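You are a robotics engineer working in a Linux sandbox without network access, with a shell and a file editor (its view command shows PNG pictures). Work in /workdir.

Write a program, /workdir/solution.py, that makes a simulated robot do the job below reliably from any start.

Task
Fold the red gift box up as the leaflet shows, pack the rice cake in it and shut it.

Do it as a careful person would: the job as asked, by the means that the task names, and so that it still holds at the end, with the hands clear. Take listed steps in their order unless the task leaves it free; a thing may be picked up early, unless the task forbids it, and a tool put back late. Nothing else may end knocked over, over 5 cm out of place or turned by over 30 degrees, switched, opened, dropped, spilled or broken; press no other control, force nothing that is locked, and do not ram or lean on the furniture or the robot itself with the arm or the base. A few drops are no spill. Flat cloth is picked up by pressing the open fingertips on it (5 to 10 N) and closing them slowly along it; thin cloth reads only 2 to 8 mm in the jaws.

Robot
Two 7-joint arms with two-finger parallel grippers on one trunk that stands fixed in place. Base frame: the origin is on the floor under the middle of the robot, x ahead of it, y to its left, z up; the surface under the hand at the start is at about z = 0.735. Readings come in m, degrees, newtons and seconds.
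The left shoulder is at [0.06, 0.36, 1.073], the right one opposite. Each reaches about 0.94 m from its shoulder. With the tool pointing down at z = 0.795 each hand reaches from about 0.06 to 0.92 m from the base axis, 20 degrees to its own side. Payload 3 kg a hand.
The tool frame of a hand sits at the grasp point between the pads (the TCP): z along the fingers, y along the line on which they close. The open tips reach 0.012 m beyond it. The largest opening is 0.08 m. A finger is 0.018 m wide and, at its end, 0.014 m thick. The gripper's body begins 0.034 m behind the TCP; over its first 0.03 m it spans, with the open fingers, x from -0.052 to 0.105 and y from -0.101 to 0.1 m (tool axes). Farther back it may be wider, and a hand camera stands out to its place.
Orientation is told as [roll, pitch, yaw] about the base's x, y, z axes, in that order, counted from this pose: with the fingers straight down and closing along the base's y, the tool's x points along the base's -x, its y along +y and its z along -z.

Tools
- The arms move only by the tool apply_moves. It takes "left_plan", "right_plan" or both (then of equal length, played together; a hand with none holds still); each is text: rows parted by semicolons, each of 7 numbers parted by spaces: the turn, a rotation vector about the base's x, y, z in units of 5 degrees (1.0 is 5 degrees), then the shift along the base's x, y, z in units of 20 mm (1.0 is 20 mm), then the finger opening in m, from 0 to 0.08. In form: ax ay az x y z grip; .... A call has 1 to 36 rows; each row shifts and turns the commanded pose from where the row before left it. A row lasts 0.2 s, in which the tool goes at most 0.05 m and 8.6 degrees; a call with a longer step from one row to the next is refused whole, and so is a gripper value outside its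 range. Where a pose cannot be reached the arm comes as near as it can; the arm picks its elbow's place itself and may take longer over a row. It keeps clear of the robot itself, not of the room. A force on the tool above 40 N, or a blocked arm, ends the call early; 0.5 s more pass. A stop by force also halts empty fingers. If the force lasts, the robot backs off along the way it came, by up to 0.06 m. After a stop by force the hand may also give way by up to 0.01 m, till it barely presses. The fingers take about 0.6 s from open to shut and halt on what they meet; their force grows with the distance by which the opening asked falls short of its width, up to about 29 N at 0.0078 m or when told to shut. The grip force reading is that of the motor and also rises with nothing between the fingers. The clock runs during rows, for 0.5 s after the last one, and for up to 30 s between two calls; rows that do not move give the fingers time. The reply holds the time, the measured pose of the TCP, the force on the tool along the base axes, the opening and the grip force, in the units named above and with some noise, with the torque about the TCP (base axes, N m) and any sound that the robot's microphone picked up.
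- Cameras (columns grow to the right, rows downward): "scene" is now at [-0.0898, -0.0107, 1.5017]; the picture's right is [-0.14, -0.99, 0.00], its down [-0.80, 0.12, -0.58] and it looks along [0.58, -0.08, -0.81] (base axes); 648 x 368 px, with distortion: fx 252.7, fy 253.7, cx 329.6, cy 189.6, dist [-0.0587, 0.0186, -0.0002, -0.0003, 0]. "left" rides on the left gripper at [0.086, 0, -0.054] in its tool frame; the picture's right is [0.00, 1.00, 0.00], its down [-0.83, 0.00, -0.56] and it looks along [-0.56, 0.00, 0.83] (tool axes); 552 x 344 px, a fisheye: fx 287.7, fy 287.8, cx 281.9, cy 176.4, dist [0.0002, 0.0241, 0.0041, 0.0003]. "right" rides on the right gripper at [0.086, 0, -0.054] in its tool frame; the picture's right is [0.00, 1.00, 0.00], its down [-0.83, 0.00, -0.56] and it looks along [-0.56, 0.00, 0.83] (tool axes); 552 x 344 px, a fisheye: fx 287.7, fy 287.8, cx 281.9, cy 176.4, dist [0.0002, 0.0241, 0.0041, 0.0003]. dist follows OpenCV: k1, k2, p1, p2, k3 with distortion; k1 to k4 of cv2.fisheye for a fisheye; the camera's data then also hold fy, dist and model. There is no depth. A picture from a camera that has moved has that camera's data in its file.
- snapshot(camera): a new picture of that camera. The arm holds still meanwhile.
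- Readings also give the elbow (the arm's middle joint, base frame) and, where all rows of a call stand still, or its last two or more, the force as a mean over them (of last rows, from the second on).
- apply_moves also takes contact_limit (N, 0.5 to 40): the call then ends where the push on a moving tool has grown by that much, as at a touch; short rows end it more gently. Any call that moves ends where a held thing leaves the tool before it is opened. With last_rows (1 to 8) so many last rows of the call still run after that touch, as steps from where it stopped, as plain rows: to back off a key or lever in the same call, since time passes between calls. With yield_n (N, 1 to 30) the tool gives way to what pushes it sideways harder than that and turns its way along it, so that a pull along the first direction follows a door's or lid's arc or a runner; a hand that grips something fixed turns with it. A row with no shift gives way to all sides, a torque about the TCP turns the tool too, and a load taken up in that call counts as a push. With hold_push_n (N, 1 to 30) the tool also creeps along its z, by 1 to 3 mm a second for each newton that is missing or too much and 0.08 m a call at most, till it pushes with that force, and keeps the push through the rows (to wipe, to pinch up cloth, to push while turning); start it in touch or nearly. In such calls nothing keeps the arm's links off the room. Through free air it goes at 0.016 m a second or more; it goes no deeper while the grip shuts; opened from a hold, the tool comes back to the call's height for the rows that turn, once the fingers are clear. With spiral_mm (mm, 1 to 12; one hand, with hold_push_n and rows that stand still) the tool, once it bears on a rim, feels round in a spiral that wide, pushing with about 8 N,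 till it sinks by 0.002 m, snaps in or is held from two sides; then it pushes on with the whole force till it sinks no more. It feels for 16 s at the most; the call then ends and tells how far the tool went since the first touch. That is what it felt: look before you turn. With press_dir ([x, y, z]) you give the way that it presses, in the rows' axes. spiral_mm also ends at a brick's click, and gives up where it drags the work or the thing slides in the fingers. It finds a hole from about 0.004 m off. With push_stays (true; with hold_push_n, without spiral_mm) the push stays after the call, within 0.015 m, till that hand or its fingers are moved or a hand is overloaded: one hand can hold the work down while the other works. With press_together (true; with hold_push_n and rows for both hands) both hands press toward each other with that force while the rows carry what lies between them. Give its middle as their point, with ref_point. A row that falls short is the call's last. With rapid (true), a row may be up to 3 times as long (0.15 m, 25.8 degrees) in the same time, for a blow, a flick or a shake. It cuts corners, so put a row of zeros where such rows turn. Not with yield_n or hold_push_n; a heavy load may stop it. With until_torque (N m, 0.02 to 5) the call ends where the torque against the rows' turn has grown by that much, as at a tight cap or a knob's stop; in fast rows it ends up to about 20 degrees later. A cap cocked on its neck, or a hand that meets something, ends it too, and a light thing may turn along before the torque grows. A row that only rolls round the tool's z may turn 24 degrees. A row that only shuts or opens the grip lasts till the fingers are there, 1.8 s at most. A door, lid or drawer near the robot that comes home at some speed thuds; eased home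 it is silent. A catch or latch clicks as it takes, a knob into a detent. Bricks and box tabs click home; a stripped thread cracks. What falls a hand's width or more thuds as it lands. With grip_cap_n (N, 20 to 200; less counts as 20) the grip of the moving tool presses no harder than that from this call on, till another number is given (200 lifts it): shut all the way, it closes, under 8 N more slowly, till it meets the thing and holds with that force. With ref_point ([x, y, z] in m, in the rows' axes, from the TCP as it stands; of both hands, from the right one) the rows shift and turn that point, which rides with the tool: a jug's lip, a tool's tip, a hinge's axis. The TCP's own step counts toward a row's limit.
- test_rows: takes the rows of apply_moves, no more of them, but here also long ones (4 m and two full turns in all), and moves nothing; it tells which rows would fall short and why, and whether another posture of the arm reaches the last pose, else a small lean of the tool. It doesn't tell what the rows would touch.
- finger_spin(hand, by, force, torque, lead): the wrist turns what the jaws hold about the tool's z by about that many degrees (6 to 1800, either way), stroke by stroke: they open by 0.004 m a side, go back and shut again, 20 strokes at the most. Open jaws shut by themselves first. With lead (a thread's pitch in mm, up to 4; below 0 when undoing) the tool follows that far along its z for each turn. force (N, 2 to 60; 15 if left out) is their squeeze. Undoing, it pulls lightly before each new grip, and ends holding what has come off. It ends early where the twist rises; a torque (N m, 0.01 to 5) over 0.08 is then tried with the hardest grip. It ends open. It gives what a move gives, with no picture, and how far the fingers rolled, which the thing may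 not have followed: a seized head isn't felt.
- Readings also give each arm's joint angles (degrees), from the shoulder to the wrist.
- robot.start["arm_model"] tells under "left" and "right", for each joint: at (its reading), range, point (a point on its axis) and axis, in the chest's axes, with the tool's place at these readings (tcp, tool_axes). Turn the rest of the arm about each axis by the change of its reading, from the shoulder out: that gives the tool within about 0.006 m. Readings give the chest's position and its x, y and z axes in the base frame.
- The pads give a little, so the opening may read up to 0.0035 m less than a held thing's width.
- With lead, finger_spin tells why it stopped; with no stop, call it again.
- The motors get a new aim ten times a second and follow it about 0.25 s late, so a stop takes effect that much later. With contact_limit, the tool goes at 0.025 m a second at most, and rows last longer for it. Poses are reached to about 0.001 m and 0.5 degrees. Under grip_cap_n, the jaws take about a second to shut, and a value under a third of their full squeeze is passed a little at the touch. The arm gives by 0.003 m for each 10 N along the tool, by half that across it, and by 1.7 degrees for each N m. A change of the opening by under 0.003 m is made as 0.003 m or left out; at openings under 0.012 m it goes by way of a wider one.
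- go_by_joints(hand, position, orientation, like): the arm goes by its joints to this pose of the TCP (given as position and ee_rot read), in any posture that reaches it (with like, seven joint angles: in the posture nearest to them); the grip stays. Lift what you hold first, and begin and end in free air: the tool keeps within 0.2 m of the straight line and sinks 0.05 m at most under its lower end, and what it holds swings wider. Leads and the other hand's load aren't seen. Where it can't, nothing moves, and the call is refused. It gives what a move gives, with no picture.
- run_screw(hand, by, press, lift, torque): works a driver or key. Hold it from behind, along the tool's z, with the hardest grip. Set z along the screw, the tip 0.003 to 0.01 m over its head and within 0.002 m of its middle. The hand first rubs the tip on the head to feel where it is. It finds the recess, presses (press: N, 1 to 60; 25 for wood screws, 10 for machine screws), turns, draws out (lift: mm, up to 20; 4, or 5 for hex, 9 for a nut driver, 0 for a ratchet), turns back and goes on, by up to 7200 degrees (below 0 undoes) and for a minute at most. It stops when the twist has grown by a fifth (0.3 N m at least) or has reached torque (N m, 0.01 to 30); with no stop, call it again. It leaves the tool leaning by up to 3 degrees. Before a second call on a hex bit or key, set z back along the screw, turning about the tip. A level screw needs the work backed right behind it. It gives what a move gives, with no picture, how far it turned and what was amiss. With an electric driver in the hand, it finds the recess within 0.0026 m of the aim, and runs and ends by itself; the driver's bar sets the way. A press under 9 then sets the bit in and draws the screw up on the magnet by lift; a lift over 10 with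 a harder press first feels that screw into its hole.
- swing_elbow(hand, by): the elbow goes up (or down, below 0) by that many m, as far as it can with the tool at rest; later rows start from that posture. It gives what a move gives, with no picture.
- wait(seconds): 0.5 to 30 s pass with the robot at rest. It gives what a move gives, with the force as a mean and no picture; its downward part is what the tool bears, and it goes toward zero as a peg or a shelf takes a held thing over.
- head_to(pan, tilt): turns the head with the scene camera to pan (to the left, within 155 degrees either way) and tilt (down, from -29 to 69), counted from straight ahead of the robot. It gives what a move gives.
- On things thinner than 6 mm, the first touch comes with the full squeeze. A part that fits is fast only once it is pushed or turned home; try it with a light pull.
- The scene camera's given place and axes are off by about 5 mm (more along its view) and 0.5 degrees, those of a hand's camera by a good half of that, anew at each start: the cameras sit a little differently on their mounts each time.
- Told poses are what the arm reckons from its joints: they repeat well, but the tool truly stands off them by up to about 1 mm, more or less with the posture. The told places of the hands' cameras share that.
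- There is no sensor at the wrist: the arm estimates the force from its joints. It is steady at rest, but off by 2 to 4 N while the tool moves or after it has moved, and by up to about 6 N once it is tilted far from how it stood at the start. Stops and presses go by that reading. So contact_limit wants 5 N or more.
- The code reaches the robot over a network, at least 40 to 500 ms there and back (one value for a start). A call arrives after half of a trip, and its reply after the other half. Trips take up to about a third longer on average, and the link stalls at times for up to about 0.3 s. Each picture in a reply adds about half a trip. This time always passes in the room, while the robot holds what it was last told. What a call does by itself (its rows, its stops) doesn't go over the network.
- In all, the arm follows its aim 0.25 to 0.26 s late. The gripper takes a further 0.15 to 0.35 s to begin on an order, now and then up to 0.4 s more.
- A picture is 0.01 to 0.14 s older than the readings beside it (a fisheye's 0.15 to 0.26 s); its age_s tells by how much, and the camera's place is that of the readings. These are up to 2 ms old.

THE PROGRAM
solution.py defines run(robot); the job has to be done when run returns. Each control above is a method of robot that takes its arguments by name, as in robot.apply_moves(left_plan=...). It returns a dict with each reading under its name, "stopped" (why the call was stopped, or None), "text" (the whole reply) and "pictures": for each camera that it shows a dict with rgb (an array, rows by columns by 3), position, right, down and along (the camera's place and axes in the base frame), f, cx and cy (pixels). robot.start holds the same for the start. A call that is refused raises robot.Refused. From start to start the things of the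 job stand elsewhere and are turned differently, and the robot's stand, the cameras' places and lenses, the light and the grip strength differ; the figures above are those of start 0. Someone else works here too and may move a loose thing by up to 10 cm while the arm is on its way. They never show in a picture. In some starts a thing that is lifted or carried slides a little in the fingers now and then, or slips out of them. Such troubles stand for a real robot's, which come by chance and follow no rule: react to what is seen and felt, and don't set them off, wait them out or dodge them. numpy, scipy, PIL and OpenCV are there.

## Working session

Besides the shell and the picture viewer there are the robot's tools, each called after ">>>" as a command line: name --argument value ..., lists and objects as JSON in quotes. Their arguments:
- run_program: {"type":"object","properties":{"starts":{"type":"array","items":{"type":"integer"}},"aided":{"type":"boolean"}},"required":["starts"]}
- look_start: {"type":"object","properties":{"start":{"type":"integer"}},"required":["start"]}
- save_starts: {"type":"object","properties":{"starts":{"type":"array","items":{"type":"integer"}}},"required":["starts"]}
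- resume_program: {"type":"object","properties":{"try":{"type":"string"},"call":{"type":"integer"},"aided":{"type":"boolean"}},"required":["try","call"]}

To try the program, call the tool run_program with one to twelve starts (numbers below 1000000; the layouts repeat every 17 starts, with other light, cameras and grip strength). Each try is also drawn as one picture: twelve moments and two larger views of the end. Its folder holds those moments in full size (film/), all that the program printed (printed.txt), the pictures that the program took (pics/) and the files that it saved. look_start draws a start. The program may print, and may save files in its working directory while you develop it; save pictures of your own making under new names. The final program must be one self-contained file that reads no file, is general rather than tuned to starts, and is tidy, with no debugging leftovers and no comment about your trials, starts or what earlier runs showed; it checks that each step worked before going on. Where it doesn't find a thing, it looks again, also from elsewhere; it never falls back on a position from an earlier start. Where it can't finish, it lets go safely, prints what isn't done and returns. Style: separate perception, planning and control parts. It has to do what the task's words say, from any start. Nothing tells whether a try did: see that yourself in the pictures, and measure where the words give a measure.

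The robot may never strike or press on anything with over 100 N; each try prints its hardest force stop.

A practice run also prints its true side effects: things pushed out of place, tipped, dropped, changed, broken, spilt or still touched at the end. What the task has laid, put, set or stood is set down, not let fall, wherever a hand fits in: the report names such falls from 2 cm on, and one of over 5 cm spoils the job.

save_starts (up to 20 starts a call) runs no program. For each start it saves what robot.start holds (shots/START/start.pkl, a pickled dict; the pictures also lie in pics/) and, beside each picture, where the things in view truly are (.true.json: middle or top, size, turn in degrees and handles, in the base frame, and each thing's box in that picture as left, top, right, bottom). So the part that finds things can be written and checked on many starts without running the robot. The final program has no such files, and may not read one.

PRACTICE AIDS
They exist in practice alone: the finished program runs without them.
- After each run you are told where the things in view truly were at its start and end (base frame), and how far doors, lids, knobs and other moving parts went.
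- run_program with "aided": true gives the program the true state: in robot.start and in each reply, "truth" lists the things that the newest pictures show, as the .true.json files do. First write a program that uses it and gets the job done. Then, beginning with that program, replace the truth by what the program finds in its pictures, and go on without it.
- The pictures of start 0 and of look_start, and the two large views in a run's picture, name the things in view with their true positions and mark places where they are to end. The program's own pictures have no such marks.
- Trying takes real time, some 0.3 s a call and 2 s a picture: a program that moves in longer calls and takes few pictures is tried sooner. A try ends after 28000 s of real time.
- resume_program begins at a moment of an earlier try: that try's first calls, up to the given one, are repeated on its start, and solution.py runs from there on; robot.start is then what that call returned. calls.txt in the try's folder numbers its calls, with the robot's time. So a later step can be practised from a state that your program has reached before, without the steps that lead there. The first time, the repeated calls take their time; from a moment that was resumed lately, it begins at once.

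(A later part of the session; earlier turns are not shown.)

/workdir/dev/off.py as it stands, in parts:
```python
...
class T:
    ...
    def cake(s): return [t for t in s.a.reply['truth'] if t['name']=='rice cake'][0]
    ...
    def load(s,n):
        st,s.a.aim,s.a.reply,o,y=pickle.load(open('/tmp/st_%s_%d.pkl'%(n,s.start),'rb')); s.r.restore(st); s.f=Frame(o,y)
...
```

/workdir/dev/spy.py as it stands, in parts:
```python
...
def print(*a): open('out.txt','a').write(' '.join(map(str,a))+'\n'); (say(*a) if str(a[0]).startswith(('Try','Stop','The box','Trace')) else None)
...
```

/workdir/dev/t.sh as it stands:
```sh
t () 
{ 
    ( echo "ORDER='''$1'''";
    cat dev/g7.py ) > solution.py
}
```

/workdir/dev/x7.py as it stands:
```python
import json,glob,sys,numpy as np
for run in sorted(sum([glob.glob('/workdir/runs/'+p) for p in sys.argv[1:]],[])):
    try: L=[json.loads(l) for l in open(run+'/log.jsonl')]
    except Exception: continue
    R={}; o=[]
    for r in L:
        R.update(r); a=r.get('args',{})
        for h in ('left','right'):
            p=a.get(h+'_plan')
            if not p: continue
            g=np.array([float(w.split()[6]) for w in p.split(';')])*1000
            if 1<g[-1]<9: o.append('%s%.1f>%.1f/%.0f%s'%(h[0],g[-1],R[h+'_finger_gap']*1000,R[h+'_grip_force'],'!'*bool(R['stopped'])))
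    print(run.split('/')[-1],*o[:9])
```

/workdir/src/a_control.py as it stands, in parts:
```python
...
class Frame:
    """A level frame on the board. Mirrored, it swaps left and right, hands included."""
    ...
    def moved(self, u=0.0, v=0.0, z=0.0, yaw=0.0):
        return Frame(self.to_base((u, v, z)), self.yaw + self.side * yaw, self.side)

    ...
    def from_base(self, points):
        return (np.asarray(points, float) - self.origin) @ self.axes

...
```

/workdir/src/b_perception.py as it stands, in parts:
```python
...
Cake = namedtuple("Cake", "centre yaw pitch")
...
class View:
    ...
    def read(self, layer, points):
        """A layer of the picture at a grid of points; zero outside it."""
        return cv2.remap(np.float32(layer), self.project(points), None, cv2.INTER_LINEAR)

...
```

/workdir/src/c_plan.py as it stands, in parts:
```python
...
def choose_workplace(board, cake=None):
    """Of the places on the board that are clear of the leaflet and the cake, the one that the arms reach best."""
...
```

>>> resume_program --try "054_start219" --call 4 --aided false

```text
start 219: the program ran to its end; ended at 15 s after 2 calls; force stops 0; side effects: gift roll broken; picture: runs/063_start219/film.png
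truly, at the start (base frame, m): red gift box middle [0.364, -0.133, 0.745], turned -88.0 degrees; rice cake middle [0.507, 0.112, 0.765], turned 130.0 degrees; red gift box inside top [0.368, -0.132, 0.747], turned -88.0 degrees; red gift box right lid wing middle [0.517, -0.236, 0.745], turned to 0.0 degrees (shut 90.0, open 0.0); red gift box right back ear middle [0.442, -0.245, 0.745], turned to 0.0 degrees (shut 90.0, open 0.0); red gift box lid middle [0.514, -0.128, 0.745], turned to -0.0 degrees (shut 90.0, open 0.0); gift box leaflet middle [0.727, -0.121, 0.877], turned -88.0 degrees; red gift box right wall top middle [0.369, -0.293, 0.745], turned to -0.0 degrees (shut 90.0, open 0.0); red gift box right inner wall middle [0.37, -0.325, 0.745], turned to -0.0 degrees (shut 90.0, open 0.0); red gift box right outer wall middle [0.368, -0.261, 0.745], turned to 0.0 degrees (shut 90.0, open 0.0); red gift box tuck flap middle [0.585, -0.126, 0.745], turned to -0.0 degrees (shut 90.0, open 0.0); gift box work board middle [0.549, -0.127, 0.739], turned -88.0 degrees; red gift box back wall middle [0.44, -0.13, 0.745], turned to -0.0 degrees (shut 90.0, open 0.0); red gift box right front ear middle [0.293, -0.25, 0.745], turned to -0.0 degrees (shut 90.0, open 0.0); red gift box left lid wing middle [0.51, -0.02, 0.745], turned to 0.0 degrees (shut 90.0, open 0.0); red gift box front wall middle [0.288, -0.135, 0.745], turned to 0.0 degrees (shut 90.0, open 0.0)
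truly, at the end (base frame, m): red gift box middle [0.364, -0.133, 0.745], turned -88.0 degrees; rice cake middle [0.507, 0.112, 0.765], turned 130.0 degrees; red gift box inside top [0.368, -0.132, 0.747], turned -88.0 degrees; red gift box left lid wing middle [0.51, -0.02, 0.745], turned to 0.0 degrees (shut 90.0, open 0.0); red gift box left back ear middle [0.434, -0.015, 0.745], turned to 0.0 degrees (shut 90.0, open 0.0); red gift box left inner wall middle [0.358, 0.06, 0.745], turned to -0.0 degrees (shut 90.0, open 0.0); red gift box left wall top middle [0.359, 0.028, 0.745], turned to -0.0 degrees (shut 90.0, open 0.0); red gift box left outer wall middle [0.36, -0.005, 0.745], turned to 0.0 degrees (shut 90.0, open 0.0); red gift box lid middle [0.514, -0.128, 0.745], turned to -0.0 degrees (shut 90.0, open 0.0); gift box work board middle [0.549, -0.127, 0.739], turned -88.0 degrees; red gift box tuck flap middle [0.585, -0.126, 0.745], turned to -0.0 degrees (shut 90.0, open 0.0); red gift box back wall middle [0.44, -0.13, 0.745], turned to -0.0 degrees (shut 90.0, open 0.0); red gift box left front ear middle [0.286, -0.02, 0.745], turned to -0.0 degrees (shut 90.0, open 0.0); red gift box right lid wing middle [0.517, -0.236, 0.745], turned to 0.0 degrees (shut 90.0, open 0.0); red gift box right back ear middle [0.442, -0.245, 0.745], turned to 0.0 degrees (shut 90.0, open 0.0); gift box leaflet middle [0.727, -0.121, 0.877], turned -88.0 degrees
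truly, parts that move: red gift box right lid wing turns from 90 (shut) to 0 (open) degrees: 0 at the start, 0 to 0 on the way, 0 at the end; red gift box right back ear turns from 90 (shut) to 0 (open) degrees: 0 at the start, 0 to 0 on the way, 0 at the end; red gift box lid turns from 90 (shut) to 0 (open) degrees: -0 at the start, -0 to -0 on the way, -0 at the end; red gift box right wall top turns from 90 (shut) to 0 (open) degrees: -0 at the start, -0 to -0 on the way, -0 at the end; red gift box right inner wall turns from 90 (shut) to 0 (open) degrees: -0 at the start, -0 to -0 on the way, -0 at the end; red gift box right outer wall turns from 90 (shut) to 0 (open) degrees: 0 at the start, 0 to 0 on the way, 0 at the end; red gift box tuck flap turns from 90 (shut) to 0 (open) degrees: -0 at the start, -0 to -0 on the way, -0 at the end; red gift box back wall turns from 90 (shut) to 0 (open) degrees: -0 at the start, -0 to -0 on the way, -0 at the end
X | 0.1 34.8/0.8! stopped in row 4 (left hand):
```

```bash
cd /workdir; export OMP_NUM_THREADS=1 OPENBLAS_NUM_THREADS=1; cat > dev/x12.py <<'E'
exec(open('/workdir/dev/off.py').read())
import json
for s in range(17):
    th={}
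    for c in ('scene','left','right'):
        for t in json.load(open('/workdir/shots/%d/pics/000_%s.true.json'%(s,c)))['things']: th[t['name']]=t
    b=th['red gift box']; f=Frame((b['centre'][0]*1000,b['centre'][1]*1000,744),b['yaw']+90); c=th['rice cake']; cake=Cake(np.array(c['centre'])*1000,c['yaw'],0)
    w=choose_workplace(f.moved(185),cake)
    print(s,f.origin[:2],round(f.yaw),'cake',cake.centre[:2],'theta',round((cake.yaw-90+90)%180-90),'in blank',f.from_base(cake.centre)[:2],'work',w and w.origin[:2],w and w.from_base(cake.centre)[:2],np.array(c['size'])*1000)
print(c)
E
python3 dev/x12.py; grep -n "cake" src/b_perception.py | head -50; grep -h "^    cake" runs/046*/out.txt runs/053*/out.txt | wc -l; ls runs/054_start219/pics runs/053_start210/pics | head -20
```

```text
0 [ 386. -192.] 1 cake [488.  82.] theta 87 in blank [107. 272.] work None None [142.  46.  41.]
1 [425. -85.] -1 cake [563. 227.] theta -40 in blank [133. 314.] work [ 455. -160.] [ 94. 391.] [142.  46.  41.]
2 [370. -21.] 0 cake [546. 253.] theta -49 in blank [176. 274.] work [ 440. -160.] [ 92. 416.] [142.  46.  41.]
3 [ 409. -230.] 2 cake [550.  29.] theta 56 in blank [150. 254.] work [ 435. -195.] [107. 228.] [142.  46.  41.]
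4 [ 376. -140.] 4 cake [486. 136.] theta 79 in blank [129. 268.] work [ 450. -240.] [ 23. 377.] [142.  46.  41.]
5 [ 464. -135.] 2 cake [605. 141.] theta -79 in blank [151. 271.] work [ 455. -160.] [139. 306.] [142.  46.  41.]
6 [ 434. -140.] -1 cake [545.  95.] theta -31 in blank [107. 237.] work [ 445. -200.] [ 90. 298.] [142.  46.  41.]
7 [ 617. -108.] 47 cake [569. 121.] theta -39 in blank [135. 191.] work None None [142.  46.  41.]
8 [ 432. -186.] -3 cake [484. 213.] theta -72 in blank [ 31. 401.] work [ 455. -195.] [ 15. 409.] [142.  46.  41.]
9 [ 431. -131.] -1 cake [556. 110.] theta 37 in blank [121. 243.] work [ 450. -160.] [ 97. 274.] [142.  46.  41.]
10 [ 385. -126.] 1 cake [511. 109.] theta -76 in blank [130. 233.] work None None [142.  46.  41.]
11 [ 421. -139.] 1 cake [598. 118.] theta -26 in blank [181. 254.] work [ 455. -160.] [133. 283.] [142.  46.  41.]
12 [ 437. -170.] 2 cake [479. 181.] theta 88 in blank [ 54. 349.] work [ 455. -205.] [ 11. 387.] [142.  46.  41.]
13 [ 420. -109.] 1 cake [524. 124.] theta -2 in blank [108. 231.] work [ 455. -180.] [ 58. 306.] [142.  46.  41.]
14 [383. -75.] 1 cake [549. 181.] theta -71 in blank [170. 253.] work [ 430. -160.] [107. 345.] [142.  46.  41.]
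15 [ 364. -133.] 2 cake [507. 112.] theta 40 in blank [151. 240.] work [ 435. -220.] [ 60. 334.] [142.  46.  41.]
16 [476. -72.] 3 cake [621. 244.] theta 57 in blank [161. 308.] work [ 455. -160.] [152. 410.] [142.  46.  41.]
{'name': 'rice cake', 'centre': [0.621, 0.244, 0.761], 'size': [0.142, 0.046, 0.041], 'yaw': -33.0, 'tilt': 7, 'foot_top_z': [0.733, 0.789], 'box': [504, 136, 563, 208]}
12:CAKE_GRIP_HEIGHT = 6  # the jaws take the cake this far above its middle
400:def cake_hull(cake, margin=0):
401:    return CAKE_HULL * (1 + 2 * margin / CAKE_SIZE) @ (turn("z", cake.yaw) @ turn("y", cake.pitch)).T + cake.centre
405:    """A cake whose middle is off the board lies on the table, or leans on the board's edge."""
411:def fit_cake(cake, views):
415:    A picture in which something stands before the cake does not count.
420:        hull = cake_hull(Cake(pose[:3], *pose[3:]))
422:        return green - 30 * (pose[2] - cake.centre[2]) ** 2 - 3 * pose[4] ** 2
423:    pose = climb(score, [*cake.centre, cake.yaw, cake.pitch], (4, 4, 4, 4, 4), 4)
425:    around = [view.within(view.leaf, cake_hull(fitted, 20)) - view.within(view.leaf, cake_hull(fitted, 4))
430:def find_cake(views, board, near, radius):
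431:    """Tries the cake on every patch of green that lies within a radius of a place."""
442:            fits.append(fit_cake(Cake(np.append(place, resting_height(board, place, yaw)), yaw, 0), views))
446:def follow_cake(views, board, cake):
447:    """The cake where it was last seen, or else near by."""
448:    fitted, score = fit_cake(cake, views)
449:    return fitted if score > 3000 else find_cake(views, board, cake.centre, 200)
452:def find_held_cake(views, jaws):
453:    """The cake may have slid along the jaws."""
455:    return fit_cake(Cake(jaws.point + CAKE_GRIP_HEIGHT * jaws.axes[:, 2], yaw, 0), views)[0]
458:def cake_is_inside(box, views):
70
runs/053_start210/pics:
000_left.json
000_left.png
000_right.json
000_right.png
000_scene.json
000_scene.png
004_scene.json
004_scene.png
005_left.json
005_left.png
006_right.json
006_right.png
008_scene.json
008_scene.png
009_left.json
009_left.png
010_right.json
010_right.png
012_scene.json
```

```bash
cd /workdir; . dev/t.sh; t 'def f(r): rd(r); out.append("F%.0f"%r["left_force"][2])
go(row(72,z=35)); f(go(34.2,34.2)); f(go(row(34.2,z=-14)))
for i in range(7): f(go(row(34.2,z=-1.5),row(34.2,z=-1.5)))
out.append("|"); f(robot.wait(seconds=1)); f(robot.wait(seconds=1)); f(go(*[row(34.2,z=8)]*3)); f(robot.wait(seconds=2)); out.append(str([(t["centre"],t["tilt"]) for t in S["truth"] if t["name"]=="rice cake"])); go(*[row(34.2,z=-8)]*3)'
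```

```text
(no output)
```

>>> resume_program --try "054_start219" --call 4 --aided true

```text
start 219: the program ran to its end; ended at 36 s after 16 calls; force stops 1, the hardest at 40 N; side effects: gift roll broken; picture: runs/064_start219/film.png
truly, at the start (base frame, m): red gift box middle [0.364, -0.133, 0.745], turned -88.0 degrees; rice cake middle [0.507, 0.112, 0.765], turned 130.0 degrees; red gift box inside top [0.368, -0.132, 0.747], turned -88.0 degrees; red gift box right lid wing middle [0.517, -0.236, 0.745], turned to 0.0 degrees (shut 90.0, open 0.0); red gift box right back ear middle [0.442, -0.245, 0.745], turned to 0.0 degrees (shut 90.0, open 0.0); red gift box lid middle [0.514, -0.128, 0.745], turned to -0.0 degrees (shut 90.0, open 0.0); gift box leaflet middle [0.727, -0.121, 0.877], turned -88.0 degrees; red gift box right wall top middle [0.369, -0.293, 0.745], turned to -0.0 degrees (shut 90.0, open 0.0); red gift box right inner wall middle [0.37, -0.325, 0.745], turned to -0.0 degrees (shut 90.0, open 0.0); red gift box right outer wall middle [0.368, -0.261, 0.745], turned to 0.0 degrees (shut 90.0, open 0.0); red gift box tuck flap middle [0.585, -0.126, 0.745], turned to -0.0 degrees (shut 90.0, open 0.0); gift box work board middle [0.549, -0.127, 0.739], turned -88.0 degrees; red gift box back wall middle [0.44, -0.13, 0.745], turned to -0.0 degrees (shut 90.0, open 0.0); red gift box right front ear middle [0.293, -0.25, 0.745], turned to -0.0 degrees (shut 90.0, open 0.0); red gift box left lid wing middle [0.51, -0.02, 0.745], turned to 0.0 degrees (shut 90.0, open 0.0); red gift box front wall middle [0.288, -0.135, 0.745], turned to 0.0 degrees (shut 90.0, open 0.0)
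truly, at the end (base frame, m): red gift box middle [0.364, -0.133, 0.745], turned -88.0 degrees; rice cake middle [0.51, 0.113, 0.761], turned 130.0 degrees; red gift box inside top [0.368, -0.132, 0.747], turned -88.0 degrees; red gift box left lid wing middle [0.51, -0.02, 0.745], turned to 0.0 degrees (shut 90.0, open 0.0); red gift box left back ear middle [0.435, -0.015, 0.745], turned to 0.0 degrees (shut 90.0, open 0.0); red gift box left inner wall middle [0.358, 0.06, 0.745], turned to -0.0 degrees (shut 90.0, open 0.0); red gift box left wall top middle [0.359, 0.028, 0.745], turned to -0.0 degrees (shut 90.0, open 0.0); red gift box left outer wall middle [0.36, -0.005, 0.745], turned to 0.0 degrees (shut 90.0, open 0.0); red gift box lid middle [0.514, -0.128, 0.745], turned to -0.0 degrees (shut 90.0, open 0.0); gift box work board middle [0.549, -0.127, 0.739], turned -88.0 degrees; red gift box tuck flap middle [0.585, -0.126, 0.745], turned to -0.0 degrees (shut 90.0, open 0.0); red gift box back wall middle [0.44, -0.13, 0.745], turned to -0.0 degrees (shut 90.0, open 0.0); red gift box left front ear middle [0.286, -0.02, 0.745], turned to -0.0 degrees (shut 90.0, open 0.0); red gift box right lid wing middle [0.517, -0.236, 0.745], turned to 0.0 degrees (shut 90.0, open 0.0); red gift box right back ear middle [0.442, -0.245, 0.745], turned to 0.0 degrees (shut 90.0, open 0.0); gift box leaflet middle [0.727, -0.121, 0.877], turned -88.0 degrees
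truly, parts that move: red gift box right lid wing turns from 90 (shut) to 0 (open) degrees: 0 at the start, 0 to 0 on the way, 0 at the end; red gift box right back ear turns from 90 (shut) to 0 (open) degrees: 0 at the start, 0 to 0 on the way, 0 at the end; red gift box lid turns from 90 (shut) to 0 (open) degrees: -0 at the start, -0 to -0 on the way, -0 at the end; red gift box right wall top turns from 90 (shut) to 0 (open) degrees: -0 at the start, -0 to -0 on the way, -0 at the end; red gift box right inner wall turns from 90 (shut) to 0 (open) degrees: -0 at the start, -0 to -0 on the way, -0 at the end; red gift box right outer wall turns from 90 (shut) to 0 (open) degrees: 0 at the start, 0 to 0 on the way, 0 at the end; red gift box tuck flap turns from 90 (shut) to 0 (open) degrees: -0 at the start, -0 to -0 on the way, -0 at the end; red gift box back wall turns from 90 (shut) to 0 (open) degrees: -0 at the start, -0 to -0 on the way, -0 at the end
X 34.0/0.0 F-1 34.2/0.2 F1 34.2/0.7 F4 34.2/0.5 F3 34.3/1.4 F5 34.3/1.7 F12 34.3/1.2 F14 34.3/1.0 F19 34.2/0.3 F22 | 34.2/0.4 F21 34.2/0.5 F21 34.0/0.0 F-0 34.0/0.1 F-0 [([0.509, 0.113, 0.761], 2)]
```

```bash
cd /workdir; python3 dev/x7.py '035*' '036*' '046*' '053*' | cut -c1-200; python3 dev/x8.py '036*' '046*' '053*' | cut -c1-130
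```

```text
035_start1
035_start10
035_start16
035_start3
035_start5
035_start8
036_start0 l4.0>4.7/0 r4.0>4.4/0 l4.0>4.7/0 r4.0>4.4/0 l4.0>4.7/0 r4.0>4.4/0
036_start10 l4.0>3.1/0 r4.0>4.7/0 r7.0>9.4/11 r7.0>9.5/12 l7.0>9.4/7 l7.0>9.5/7
036_start11 l4.0>4.0/0 r4.0>4.0/0 r7.0>9.2/11 r7.0>9.6/11 l7.0>9.2/10 l7.0>9.6/11
036_start12 l4.0>4.2/0 r4.0>3.8/0 r7.0>7.2/0 r7.0>9.1/11 r7.0>9.5/11 l7.0>9.1/13 l7.0>9.5/13
036_start13 l4.0>3.9/0 r4.0>3.6/0 r7.0>9.3/9 r7.0>9.5/10 l7.0>9.3/25 l7.0>9.3/25 l7.0>9.5/11! l7.0>9.5/11
036_start14 l4.0>4.2/0 r4.0>3.6/0 r7.0>9.3/18 r7.0>9.5/19 l7.0>12.7/12 l7.0>9.5/16
036_start15 l4.0>3.6/0 r4.0>4.2/0 l4.0>3.6/0 r4.0>4.2/0 l4.0>3.6/0 r4.0>4.2/0 l4.0>3.6/0 r4.0>4.2/0 l4.0>3.6/0
036_start2 l4.0>3.9/0 r4.0>3.9/0 r7.0>9.1/27 r7.0>9.6/17 l7.0>9.4/15 l7.0>9.6/15
036_start4 l4.0>4.3/0 r4.0>4.1/0 r7.0>9.2/28 r7.0>9.5/13 l7.0>9.2/19 l7.0>9.5/21
036_start6 l4.0>3.9/0 r4.0>4.4/0 r7.0>9.6/8 r7.0>9.6/9 l7.0>9.4/14 l7.0>9.6/14
036_start7 l4.0>4.4/0 r4.0>4.2/0
036_start9 l4.0>4.3/0 r4.0>4.0/0 r7.0>9.2/14 r7.0>9.5/14 l7.0>9.2/18 l7.0>9.5/11
046_start102 r7.0>7.6/0 r7.0>9.2/19 r7.0>9.6/20 l7.0>9.2/9 l7.0>9.6/13
046_start103 r7.0>9.2/18 r7.0>9.5/18 l7.0>9.2/13 l7.0>9.5/14
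046_start105 r7.0>6.4/1 r7.0>9.2/12 r7.0>9.4/16 l7.0>9.2/21 l7.0>9.4/22
046_start106 r7.0>14.6/15 r7.0>13.8/14 r7.0>9.2/12! r7.0>9.5/8 l7.0>9.5/11 l7.0>9.5/11
046_start107 r7.0>6.5/0 r7.0>9.3/22 r7.0>9.6/13 l7.0>9.3/22 l7.0>9.6/14
046_start109 r7.0>9.3/11 r7.0>9.6/12 l7.0>9.3/20 l7.0>9.6/12
046_start110 r7.0>9.4/7 r7.0>9.4/8 l7.0>9.4/12 l7.0>9.4/12
046_start112 r7.0>9.3/10 r7.0>9.6/11 l7.0>9.3/9 l7.0>9.6/11
046_start114 r7.0>9.5/10 r7.0>9.6/10 l7.0>9.3/15 l7.0>9.5/15
046_start116 r7.0>9.4/13 r7.0>9.5/13 l7.0>9.4/16 l7.0>9.5/17
046_start117 r7.0>9.3/11 r7.0>9.5/11 l7.0>9.3/16 l7.0>9.5/17
046_start118 r7.0>9.4/11 r7.0>9.5/11 l7.0>9.4/23 l7.0>9.5/11
053_start204 r7.0>9.4/12 r7.0>9.5/12 l7.0>17.7/16 l7.0>17.2/14 l7.0>9.5/11
053_start206 r7.0>12.0/6 r7.0>12.0/6 r7.0>10.2/23 r3.3>9.4/9 r3.3>9.5/9 l7.0>9.2/11 l7.0>9.5/12
053_start207
053_start209 r7.0>9.2/22 r7.0>9.6/14 l7.0>9.2/18 l7.0>9.6/19
053_start210 r7.0>9.2/11 r7.0>9.6/11 l7.0>9.2/15 l7.0>9.6/16
053_start211 r7.0>9.5/12 r7.0>9.5/12 l7.0>9.5/11 l7.0>9.5/11
053_start213 r7.0>9.4/14 r7.0>9.4/15 l7.0>9.4/13 l7.0>9.4/14
053_start214
053_start215 r7.0>9.3/10 r7.0>9.5/10 l7.0>9.3/7 l7.0>9.5/7
053_start217 r7.0>9.2/28 r7.0>9.5/21 l7.0>9.2/27 l7.0>9.5/21
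053_start218 r7.0>9.3/13 r7.0>9.6/13 l7.0>9.3/15 l7.0>9.6/15
053_start219 r7.0>9.4/22 r7.0>9.5/16 l7.0>9.2/19 l7.0>9.4/20
  0  q0.26(0.9) e-0.10±0.16 min-0.1 f0.1 gm0 | q0.26(0.9) e-0.30±0.14 min-0.6 f0.0 gm0
 10  q0.49(0.4) e+0.00±0.30 min-0.5 f0.1 gm20 | q0.39(0.5) e+0.00±0.20 min-0.5 f0.2 gm20
 11  q0.20(1.0) e+0.00±0.32 min-0.4 f0.2 gm35 | q0.20(1.0) e+0.00±0.21 min-0.4 f0.1 gm35
 12  q0.38(0.9) e-0.10±0.22 min-0.5 f0.2 gm40 | q0.38(0.9) e+0.00±0.24 min-0.5 f0.1 gm40
 13  q0.20(0.5) e+0.00±0.28 min-0.4 f0.1 gm39 | q0.21(0.5) e-0.20±0.27 min-0.6 f0.2 gm39
 14* q0.19(0.8) e+0.00±0.36 min-1.4 f0.1 gm38 | q0.19(0.7) e+0.00±0.27 min-1.8 f0.1 gm38
 15  q0.80(1.0) e-0.30±0.15 min-0.3 f0.1 gm0 | q0.20(1.0) e+0.20±0.10 min0.0 f0.1 gm0
  2  q0.16(0.8) e-0.10±0.18 min-0.5 f0.2 gm41 | q0.16(0.8) e-0.10±0.25 min-0.7 f0.2 gm41
  4  q0.27(0.8) e+0.00±0.32 min-1.0 f0.1 gm43 | q0.27(0.8) e+0.00±0.33 min-1.6 f0.2 gm43
  6  q0.16(0.8) e-0.10±0.26 min-0.5 f0.2 gm31 | q0.26(0.8) e-0.20±0.22 min-0.5 f0.2 gm31
  7  q0.26(0.8) e+0.40±0.19 min-0.1 f0.1 gm0 | q0.22(0.9) e+0.00±0.15 min-0.2 f0.1 gm0
  9  q0.25(0.8) e+0.00±0.36 min-0.8 f0.2 gm29 | q0.25(0.8) e+0.00±0.21 min-0.5 f0.1 gm29
102  q0.33(0.8) e-0.10±0.24 min-0.4 f0.2 gm44 | q0.33(0.8) e-0.10±0.18 min-1.6 f0.2 gm44
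103  q0.16(0.9) e-0.10±0.29 min-0.8 f0.2 gm42 | q0.28(0.8) e-0.10±0.16 min-0.3 f0.2 gm42
105  q0.29(0.5) e+0.00±0.25 min-0.5 f0.1 gm40 | q0.71(0.5) e-0.10±0.24 min-0.4 f0.2 gm40
106  q0.27(0.8) e+0.10±0.32 min-0.5 f0.1 gm21 | q0.27(0.8) e+0.00±0.20 min-0.3 f0.2 gm21
107  q0.31(0.9) e-0.10±0.22 min-1.1 f0.1 gm34 | q0.31(0.9) e+0.00±0.32 min-0.3 f0.1 gm34
109  q0.32(0.9) e+0.00±0.34 min-1.3 f0.1 gm29 | q0.32(0.8) e-0.10±0.38 min-0.3 f0.2 gm29
110  q0.39(0.9) e+0.00±0.44 min-0.6 f0.2 gm26 | q0.39(0.9) e+0.10±0.32 min-0.4 f0.1 gm26
112  q0.29(0.8) e-0.10±0.28 min-0.5 f0.1 gm22 | q0.29(0.9) e+0.00±0.16 min-0.6 f0.1 gm22
114  q0.29(0.5) e-0.10±0.33 min-0.4 f0.2 gm26 | q0.51(0.5) e+0.00±0.32 min-0.6 f0.1 gm26
116* q0.20(0.4) e-0.10±0.28 min-1.0 f0.1 gm30 | q0.80(0.6) e+0.20±0.40 min-0.3 f0.1 gm30
117  q0.19(0.8) e+0.00±0.36 min-0.8 f0.2 gm27 | q0.19(0.6) e-0.20±0.30 min-1.6 f0.2 gm27
118  q0.56(0.5) e+0.00±0.30 min-0.5 f0.2 gm35 | q0.84(0.5) e+0.10±0.27 min-0.2 f0.2 gm35
204  q0.25(0.4) e+0.00±0.26 min-0.4 f0.1 gm22 | q0.19(0.6) e+0.05±0.33 min-0.5 f0.2 gm22
206  q0.18(0.5) e+0.00±0.30 min-0.4 f0.2 gm23 | q0.18(0.5) e+0.00±0.17 min-0.2 f0.2 gm23
207  q0.19(1.0) e+0.10±0.05 min0.0 f0.1 gm0 | q0.29(1.0) e-0.30±0.11 min-0.3 f0.0 gm0
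209  q0.37(0.9) e-0.10±0.23 min-0.4 f0.1 gm35 | q0.37(0.9) e-0.10±0.31 min-1.4 f0.2 gm35
210  q0.20(1.0) e+0.00±0.28 min-0.6 f0.2 gm24 | q0.20(1.0) e+0.00±0.29 min-0.4 f0.1 gm25
211  q0.35(0.8) e+0.00±0.28 min-0.5 f0.2 gm25 | q0.35(0.8) e-0.10±0.33 min-1.3 f0.1 gm25
213  q0.36(0.9) e+0.00±0.20 min-0.4 f0.1 gm41 | q0.36(0.9) e+0.00±0.12 min-1.7 f0.1 gm41
214* q0.35(0.9) e+0.15±0.16 min-0.1 f0.1 gm0 | q0.15(1.0) e-0.10±0.00 min-0.1 f0.1 gm0
215  q0.43(0.4) e+0.10±0.25 min-0.4 f0.2 gm30 | q0.35(0.4) e-0.10±0.18 min-0.1 f0.2 gm30
217* q0.21(0.7) e-0.10±0.28 min-1.0 f0.1 gm42 | q0.21(0.7) e-0.10±0.17 min-0.6 f0.1 gm42
218  q0.29(0.9) e+0.00±0.26 min-0.6 f0.2 gm29 | q0.29(0.9) e+0.10±0.28 min-0.2 f0.2 gm29
219* q0.17(0.6) e+0.00±0.31 min-0.6 f0.1 gm34 | q0.58(0.6) e-0.15±0.36 min-0.2 f0.1 gm34
```

```bash
cd /workdir; ls; wc -l src/*.py; grep -n "front_scoop\|def scoop_arc\|def leave_front_edge\|def scoop_front_edge\|def step_aside\|def draw_back\|def set_gap\|def back_off\|def ease_back_crease\|def offer_front_edge" src/*.py
```

```text
__pycache__
dev
pics
runs
shots
solution.py
src
start0
  370 src/a_control.py
  491 src/b_perception.py
  596 src/c_plan.py
  513 src/d_job.py
 1970 total
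src/c_plan.py:93:def draw_back(now, hands):
src/c_plan.py:132:def front_scoop(u, z, back=-26, side=0):
src/c_plan.py:140:def scoop_arc(crease, radius, end):
src/c_plan.py:141:    start = [front_scoop(-104, -3), front_scoop(-100, 0, -28), front_scoop(-97, 5, -32)]
src/c_plan.py:142:    arc = [front_scoop(*about(crease, radius, 180 - a, 0)[::2], -32, np.interp(a, (25, 90), (0, 18)))
src/c_plan.py:157:def scoop_front_edge(now, start):
src/c_plan.py:158:    return [fly(left=[at_height(now["left"], max(now["left"].point[2], 56)), front_scoop(-112, 40)]),
src/c_plan.py:159:            beat(BRISK, left=front_scoop(-112, 6)),
src/c_plan.py:160:            beat(SLOW, left=[front_scoop(-112, -3), *start])]
src/c_plan.py:163:def ease_back_crease(now):
src/c_plan.py:166:    down = [shifted(pose, u=-3) for pose in arc[::-1]] + [front_scoop(-110, -3)]
src/c_plan.py:170:def leave_front_edge():
src/c_plan.py:171:    return [beat(BRISK, left=[front_scoop(-130, -2), front_scoop(-130, 50)])]
src/c_plan.py:179:            beat(BRISK, left=arc[::-1][:7] + [front_scoop(-90, 66, -32, 10)])]
src/c_plan.py:281:def set_gap(now, hand, gap):
src/d_job.py:69:    def back_off(self):
src/d_job.py:209:    def offer_front_edge(self):
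src/d_job.py:218:    def ease_back_crease(self, side):
```

```bash
cd /workdir; sed -n 1,200p src/c_plan.py
```

```text
# ---------------------------------------------------------------------------------------------
# Planning
# ---------------------------------------------------------------------------------------------

FRONT, BACK = (-HALF_WIDTH, CARD / 2), (HALF_WIDTH, CARD / 2)  # (u, z) of the two long creases


def attitude(yaw=0.0, back=0.0, side=0.0):
    """Tool axes. At yaw 0 the jaws close along v, camera in front; the wrist leans to +u by back, to +v by side."""
    return turn("y", back) @ turn("x", -side) @ turn("z", yaw) @ FINGERS_DOWN


def put(spot, point, axes, gap):
    """The pose that brings a spot of the tool to a point."""
    return Pose(np.asarray(point, float) - axes @ np.asarray(spot, float), axes, gap)


def pad(finger, point, axes, gap):
    """The end of the pad of the finger on the tool's +y (1) or -y (-1) side is at the point."""
    return put((0, finger * gap / 2, TIP), point, axes, gap)


def tips(point, axes, gap):
    """The fingertips stand on the point, with their lowest corner at its height."""
    corners = np.array([(x, y, z) for x, z in ((-9, 8.5), (-5.5, TIP), (5.5, TIP), (9, 8.5))
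                        for y in (-gap / 2 - 13, gap / 2 + 13)])
    pose = put((0, 0, TIP), point, axes, gap)
    return shifted(pose, z=point[2] - (corners @ axes[2] + pose.point[2]).min())


def shifted(pose, u=0.0, v=0.0, z=0.0):
    return pose._replace(point=pose.point + (u, v, z))


def drawn_back(pose, distance):
    return pose._replace(point=pose.point - distance * pose.axes[:, 2])


def at_height(pose, z):
    return shifted(pose, z=z - pose.point[2])


def about(crease, radius, elevation, v):
    """A point at that radius from a long crease; elevation counts from +u."""
    c, s = cos_sin(elevation)
    return np.array([crease[0] + radius * c, v, crease[1] + radius * s])


def mirror(pose):
    flip = np.diag([1.0, -1.0, 1.0])
    return Pose(flip @ pose.point, flip @ pose.axes @ flip, pose.gap)


def both(step, way, rows=1):
    """The right hand goes the way, and the left one its mirror image."""
    return beat(step, rows, right=way, left=[mirror(pose) for pose in way])


HAND_ROOM = np.array([(25, 355), (47, 225), (82, 170)])  # corners (u, v) of the left hand's room beside the box


def cake_clearance(workplace, cake):
    """How far the cake lies from the left hand's room, and from where the hand that takes it would meet the box."""
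    hull, middle = workplace.from_base(cake_hull(cake))[:, None, :2], workplace.from_base(cake.centre)[:2]
    return min((hull - HAND_ROOM).max(2).min(),
               np.linalg.norm(np.maximum(np.abs(middle - (57, 0)) - (108, 100), 0)) - 115)


def choose_workplace(board, cake=None):
    """Of the places on the board that are clear of the leaflet and the cake, the one that the arms reach best."""
    def fits(place):
        floor = board.from_base(place.to_base([(u, v, 0) for u, v in PANELS["floor"].outline]))
        return ((np.abs(floor[:, :2]) < BOARD_HALF - 15).all() and board.from_base(place.origin)[0] <= -115
                and (cake is None or cake_clearance(place, cake) >= 10))

    def strain(place):
        x, y, _ = place.origin
        return np.hypot(2.5 * (x - 455), y + 160 - 1.5 * max(x - 470, 0))
    places = [GROUND.moved(x, y, yaw=-2) for x in range(410, 541, 5)
              for y in range(-260, -39, 5) if x <= 490 or y >= -90]
    return min(filter(fits, places), key=strain, default=None)


def choose_cake_place(board, workplace):
    """On the table along the left edge of the board, no farther off than it takes."""
    cakes = [Cake(board.to_base((u, BOARD_HALF[1] + 65, CAKE_SIZE[2] / 2 - BOARD)), board.yaw, 0)
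             for u in range(-60, 151, 10)]
    return max(cakes, key=lambda cake: min(cake_clearance(workplace, cake), 25))


def draw_back(now, hands):
    return [beat(BRISK, **{hand: shifted(drawn_back(now[hand], 30), z=30) for hand in hands})]


def survey(view):
    """Both hands look down on the blank: first from the front, then from the sides."""
    pose = (tips((20, -150, 240), attitude(back=15), 76), tips((50, -175, 200), attitude(90), 76))[view]
    return [both(FAST, [pose])._replace(free=True)]


WING_EDGE, FLAP_EDGE = (200, 110), (57, 185)


def slide_forward(distance, left, right):
    """Each hand pushes the far edge of the lid wing or of the side flap on its side."""
    def pusher(edge, pushed, z):
        return tips((edge[0] - pushed, -edge[1], z), attitude(90, back=-12), 4)

    def pushers(pushed, z):
        return dict(left=mirror(pusher(left, pushed, z)), right=pusher(right, pushed, z))
    return [fly(**pushers(-8, 60)),
            beat(BRISK, **pushers(-8, 8)),
            beat(SLOW, **pushers(-8, -0.6)),
            beat(7, **pushers(distance, -0.6)),
            beat(BRISK, **pushers(distance - 4, 20)),
            both(FAST, [tips((40, -165, 150), attitude(90), 76)])]


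def swung(pose, pivot, axis, angle):
    """The pose after a turn about a line through the pivot."""
    swing = turn(axis, angle)
    return Pose(swing @ (pose.point - pivot) + pivot, swing @ pose.axes, pose.gap)


def wall_grip(angle, v, gap=0, reach=40):
    """Jaws astride the front wall, which stands at that angle from flat."""
    return Pose(about(FRONT, reach, 180 - angle, v), attitude(-90, back=angle - 90), gap)


def front_scoop(u, z, back=-26, side=0):
    return pad(-1, (u, 18, z), attitude(-90, back, side), 24)


def floor_holder(u, z):
    return tips((u, -95, z), attitude(back=30), 76)


def scoop_arc(crease, radius, end):
    start = [front_scoop(-104, -3), front_scoop(-100, 0, -28), front_scoop(-97, 5, -32)]
    arc = [front_scoop(*about(crease, radius, 180 - a, 0)[::2], -32, np.interp(a, (25, 90), (0, 18)))
           for a in steps(600 / radius, end)]
    return start, arc


def touch_blank(now, u):
    return [fly(right=[at_height(now["right"], max(now["right"].point[2], 36)), floor_holder(u, 26)]),
            beat(BRISK, right=floor_holder(u, 11)),
            beat(SLOW, right=floor_holder(u, -1))]


def bear_down(now, hand, depth):
    return [beat(SLOW, **{hand: shifted(now[hand], z=-depth)})]


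def scoop_front_edge(now, start):
    return [fly(left=[at_height(now["left"], max(now["left"].point[2], 56)), front_scoop(-112, 40)]),
            beat(BRISK, left=front_scoop(-112, 6)),
            beat(SLOW, left=[front_scoop(-112, -3), *start])]


def ease_back_crease(now):
    """With the back wall held down, lifting the front edge bends the back crease, so the lid stands off the board."""
    start, arc = scoop_arc(BACK, 142, 52)
    down = [shifted(pose, u=-3) for pose in arc[::-1]] + [front_scoop(-110, -3)]
    return [*scoop_front_edge(now, start), beat(BRISK, left=arc), beat(BRISK, left=down)]


def leave_front_edge():
    return [beat(BRISK, left=[front_scoop(-130, -2), front_scoop(-130, 50)])]


def fold_front_wall(now):
    start, arc = scoop_arc(FRONT, 50, 132)
    return [*scoop_front_edge(now, start),
            beat(FOLD, left=arc),
            beat(rows=2),
            beat(BRISK, left=arc[::-1][:7] + [front_scoop(-90, 66, -32, 10)])]


def hold_side_flap():
    def holder(z):
        return tips((-4, 166, z), attitude(-90, side=24), 46)
    return [fly(left=[shifted(holder(90), u=-60, v=-30), holder(40)]),
            beat(BRISK, left=holder(11)),
            beat(3, left=holder(-1))]


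def fold_back_wall(now, wall, v, gap):
    """The fingers get under the far edge of the lid and bring it over."""
    def pusher(radius, elevation):
        return put((9, 0, TIP), about(BACK, radius, elevation, v), attitude(back=18), gap)
    under, above = max(wall - 3, 5), pusher(208, wall + 11)
    arc = [pusher(196, under)] + [pusher(182, a) for a in steps(under + 11, 140)]
    return [fly(right=[shifted(now["right"], z=35), shifted(above, u=-90, v=-60, z=40), shifted(above, z=25)]),
            beat(BRISK, right=pusher(208, under)),
            beat(FOLD, right=arc[:2]),
            beat(30, right=arc[2:]),
            beat(rows=2),
```

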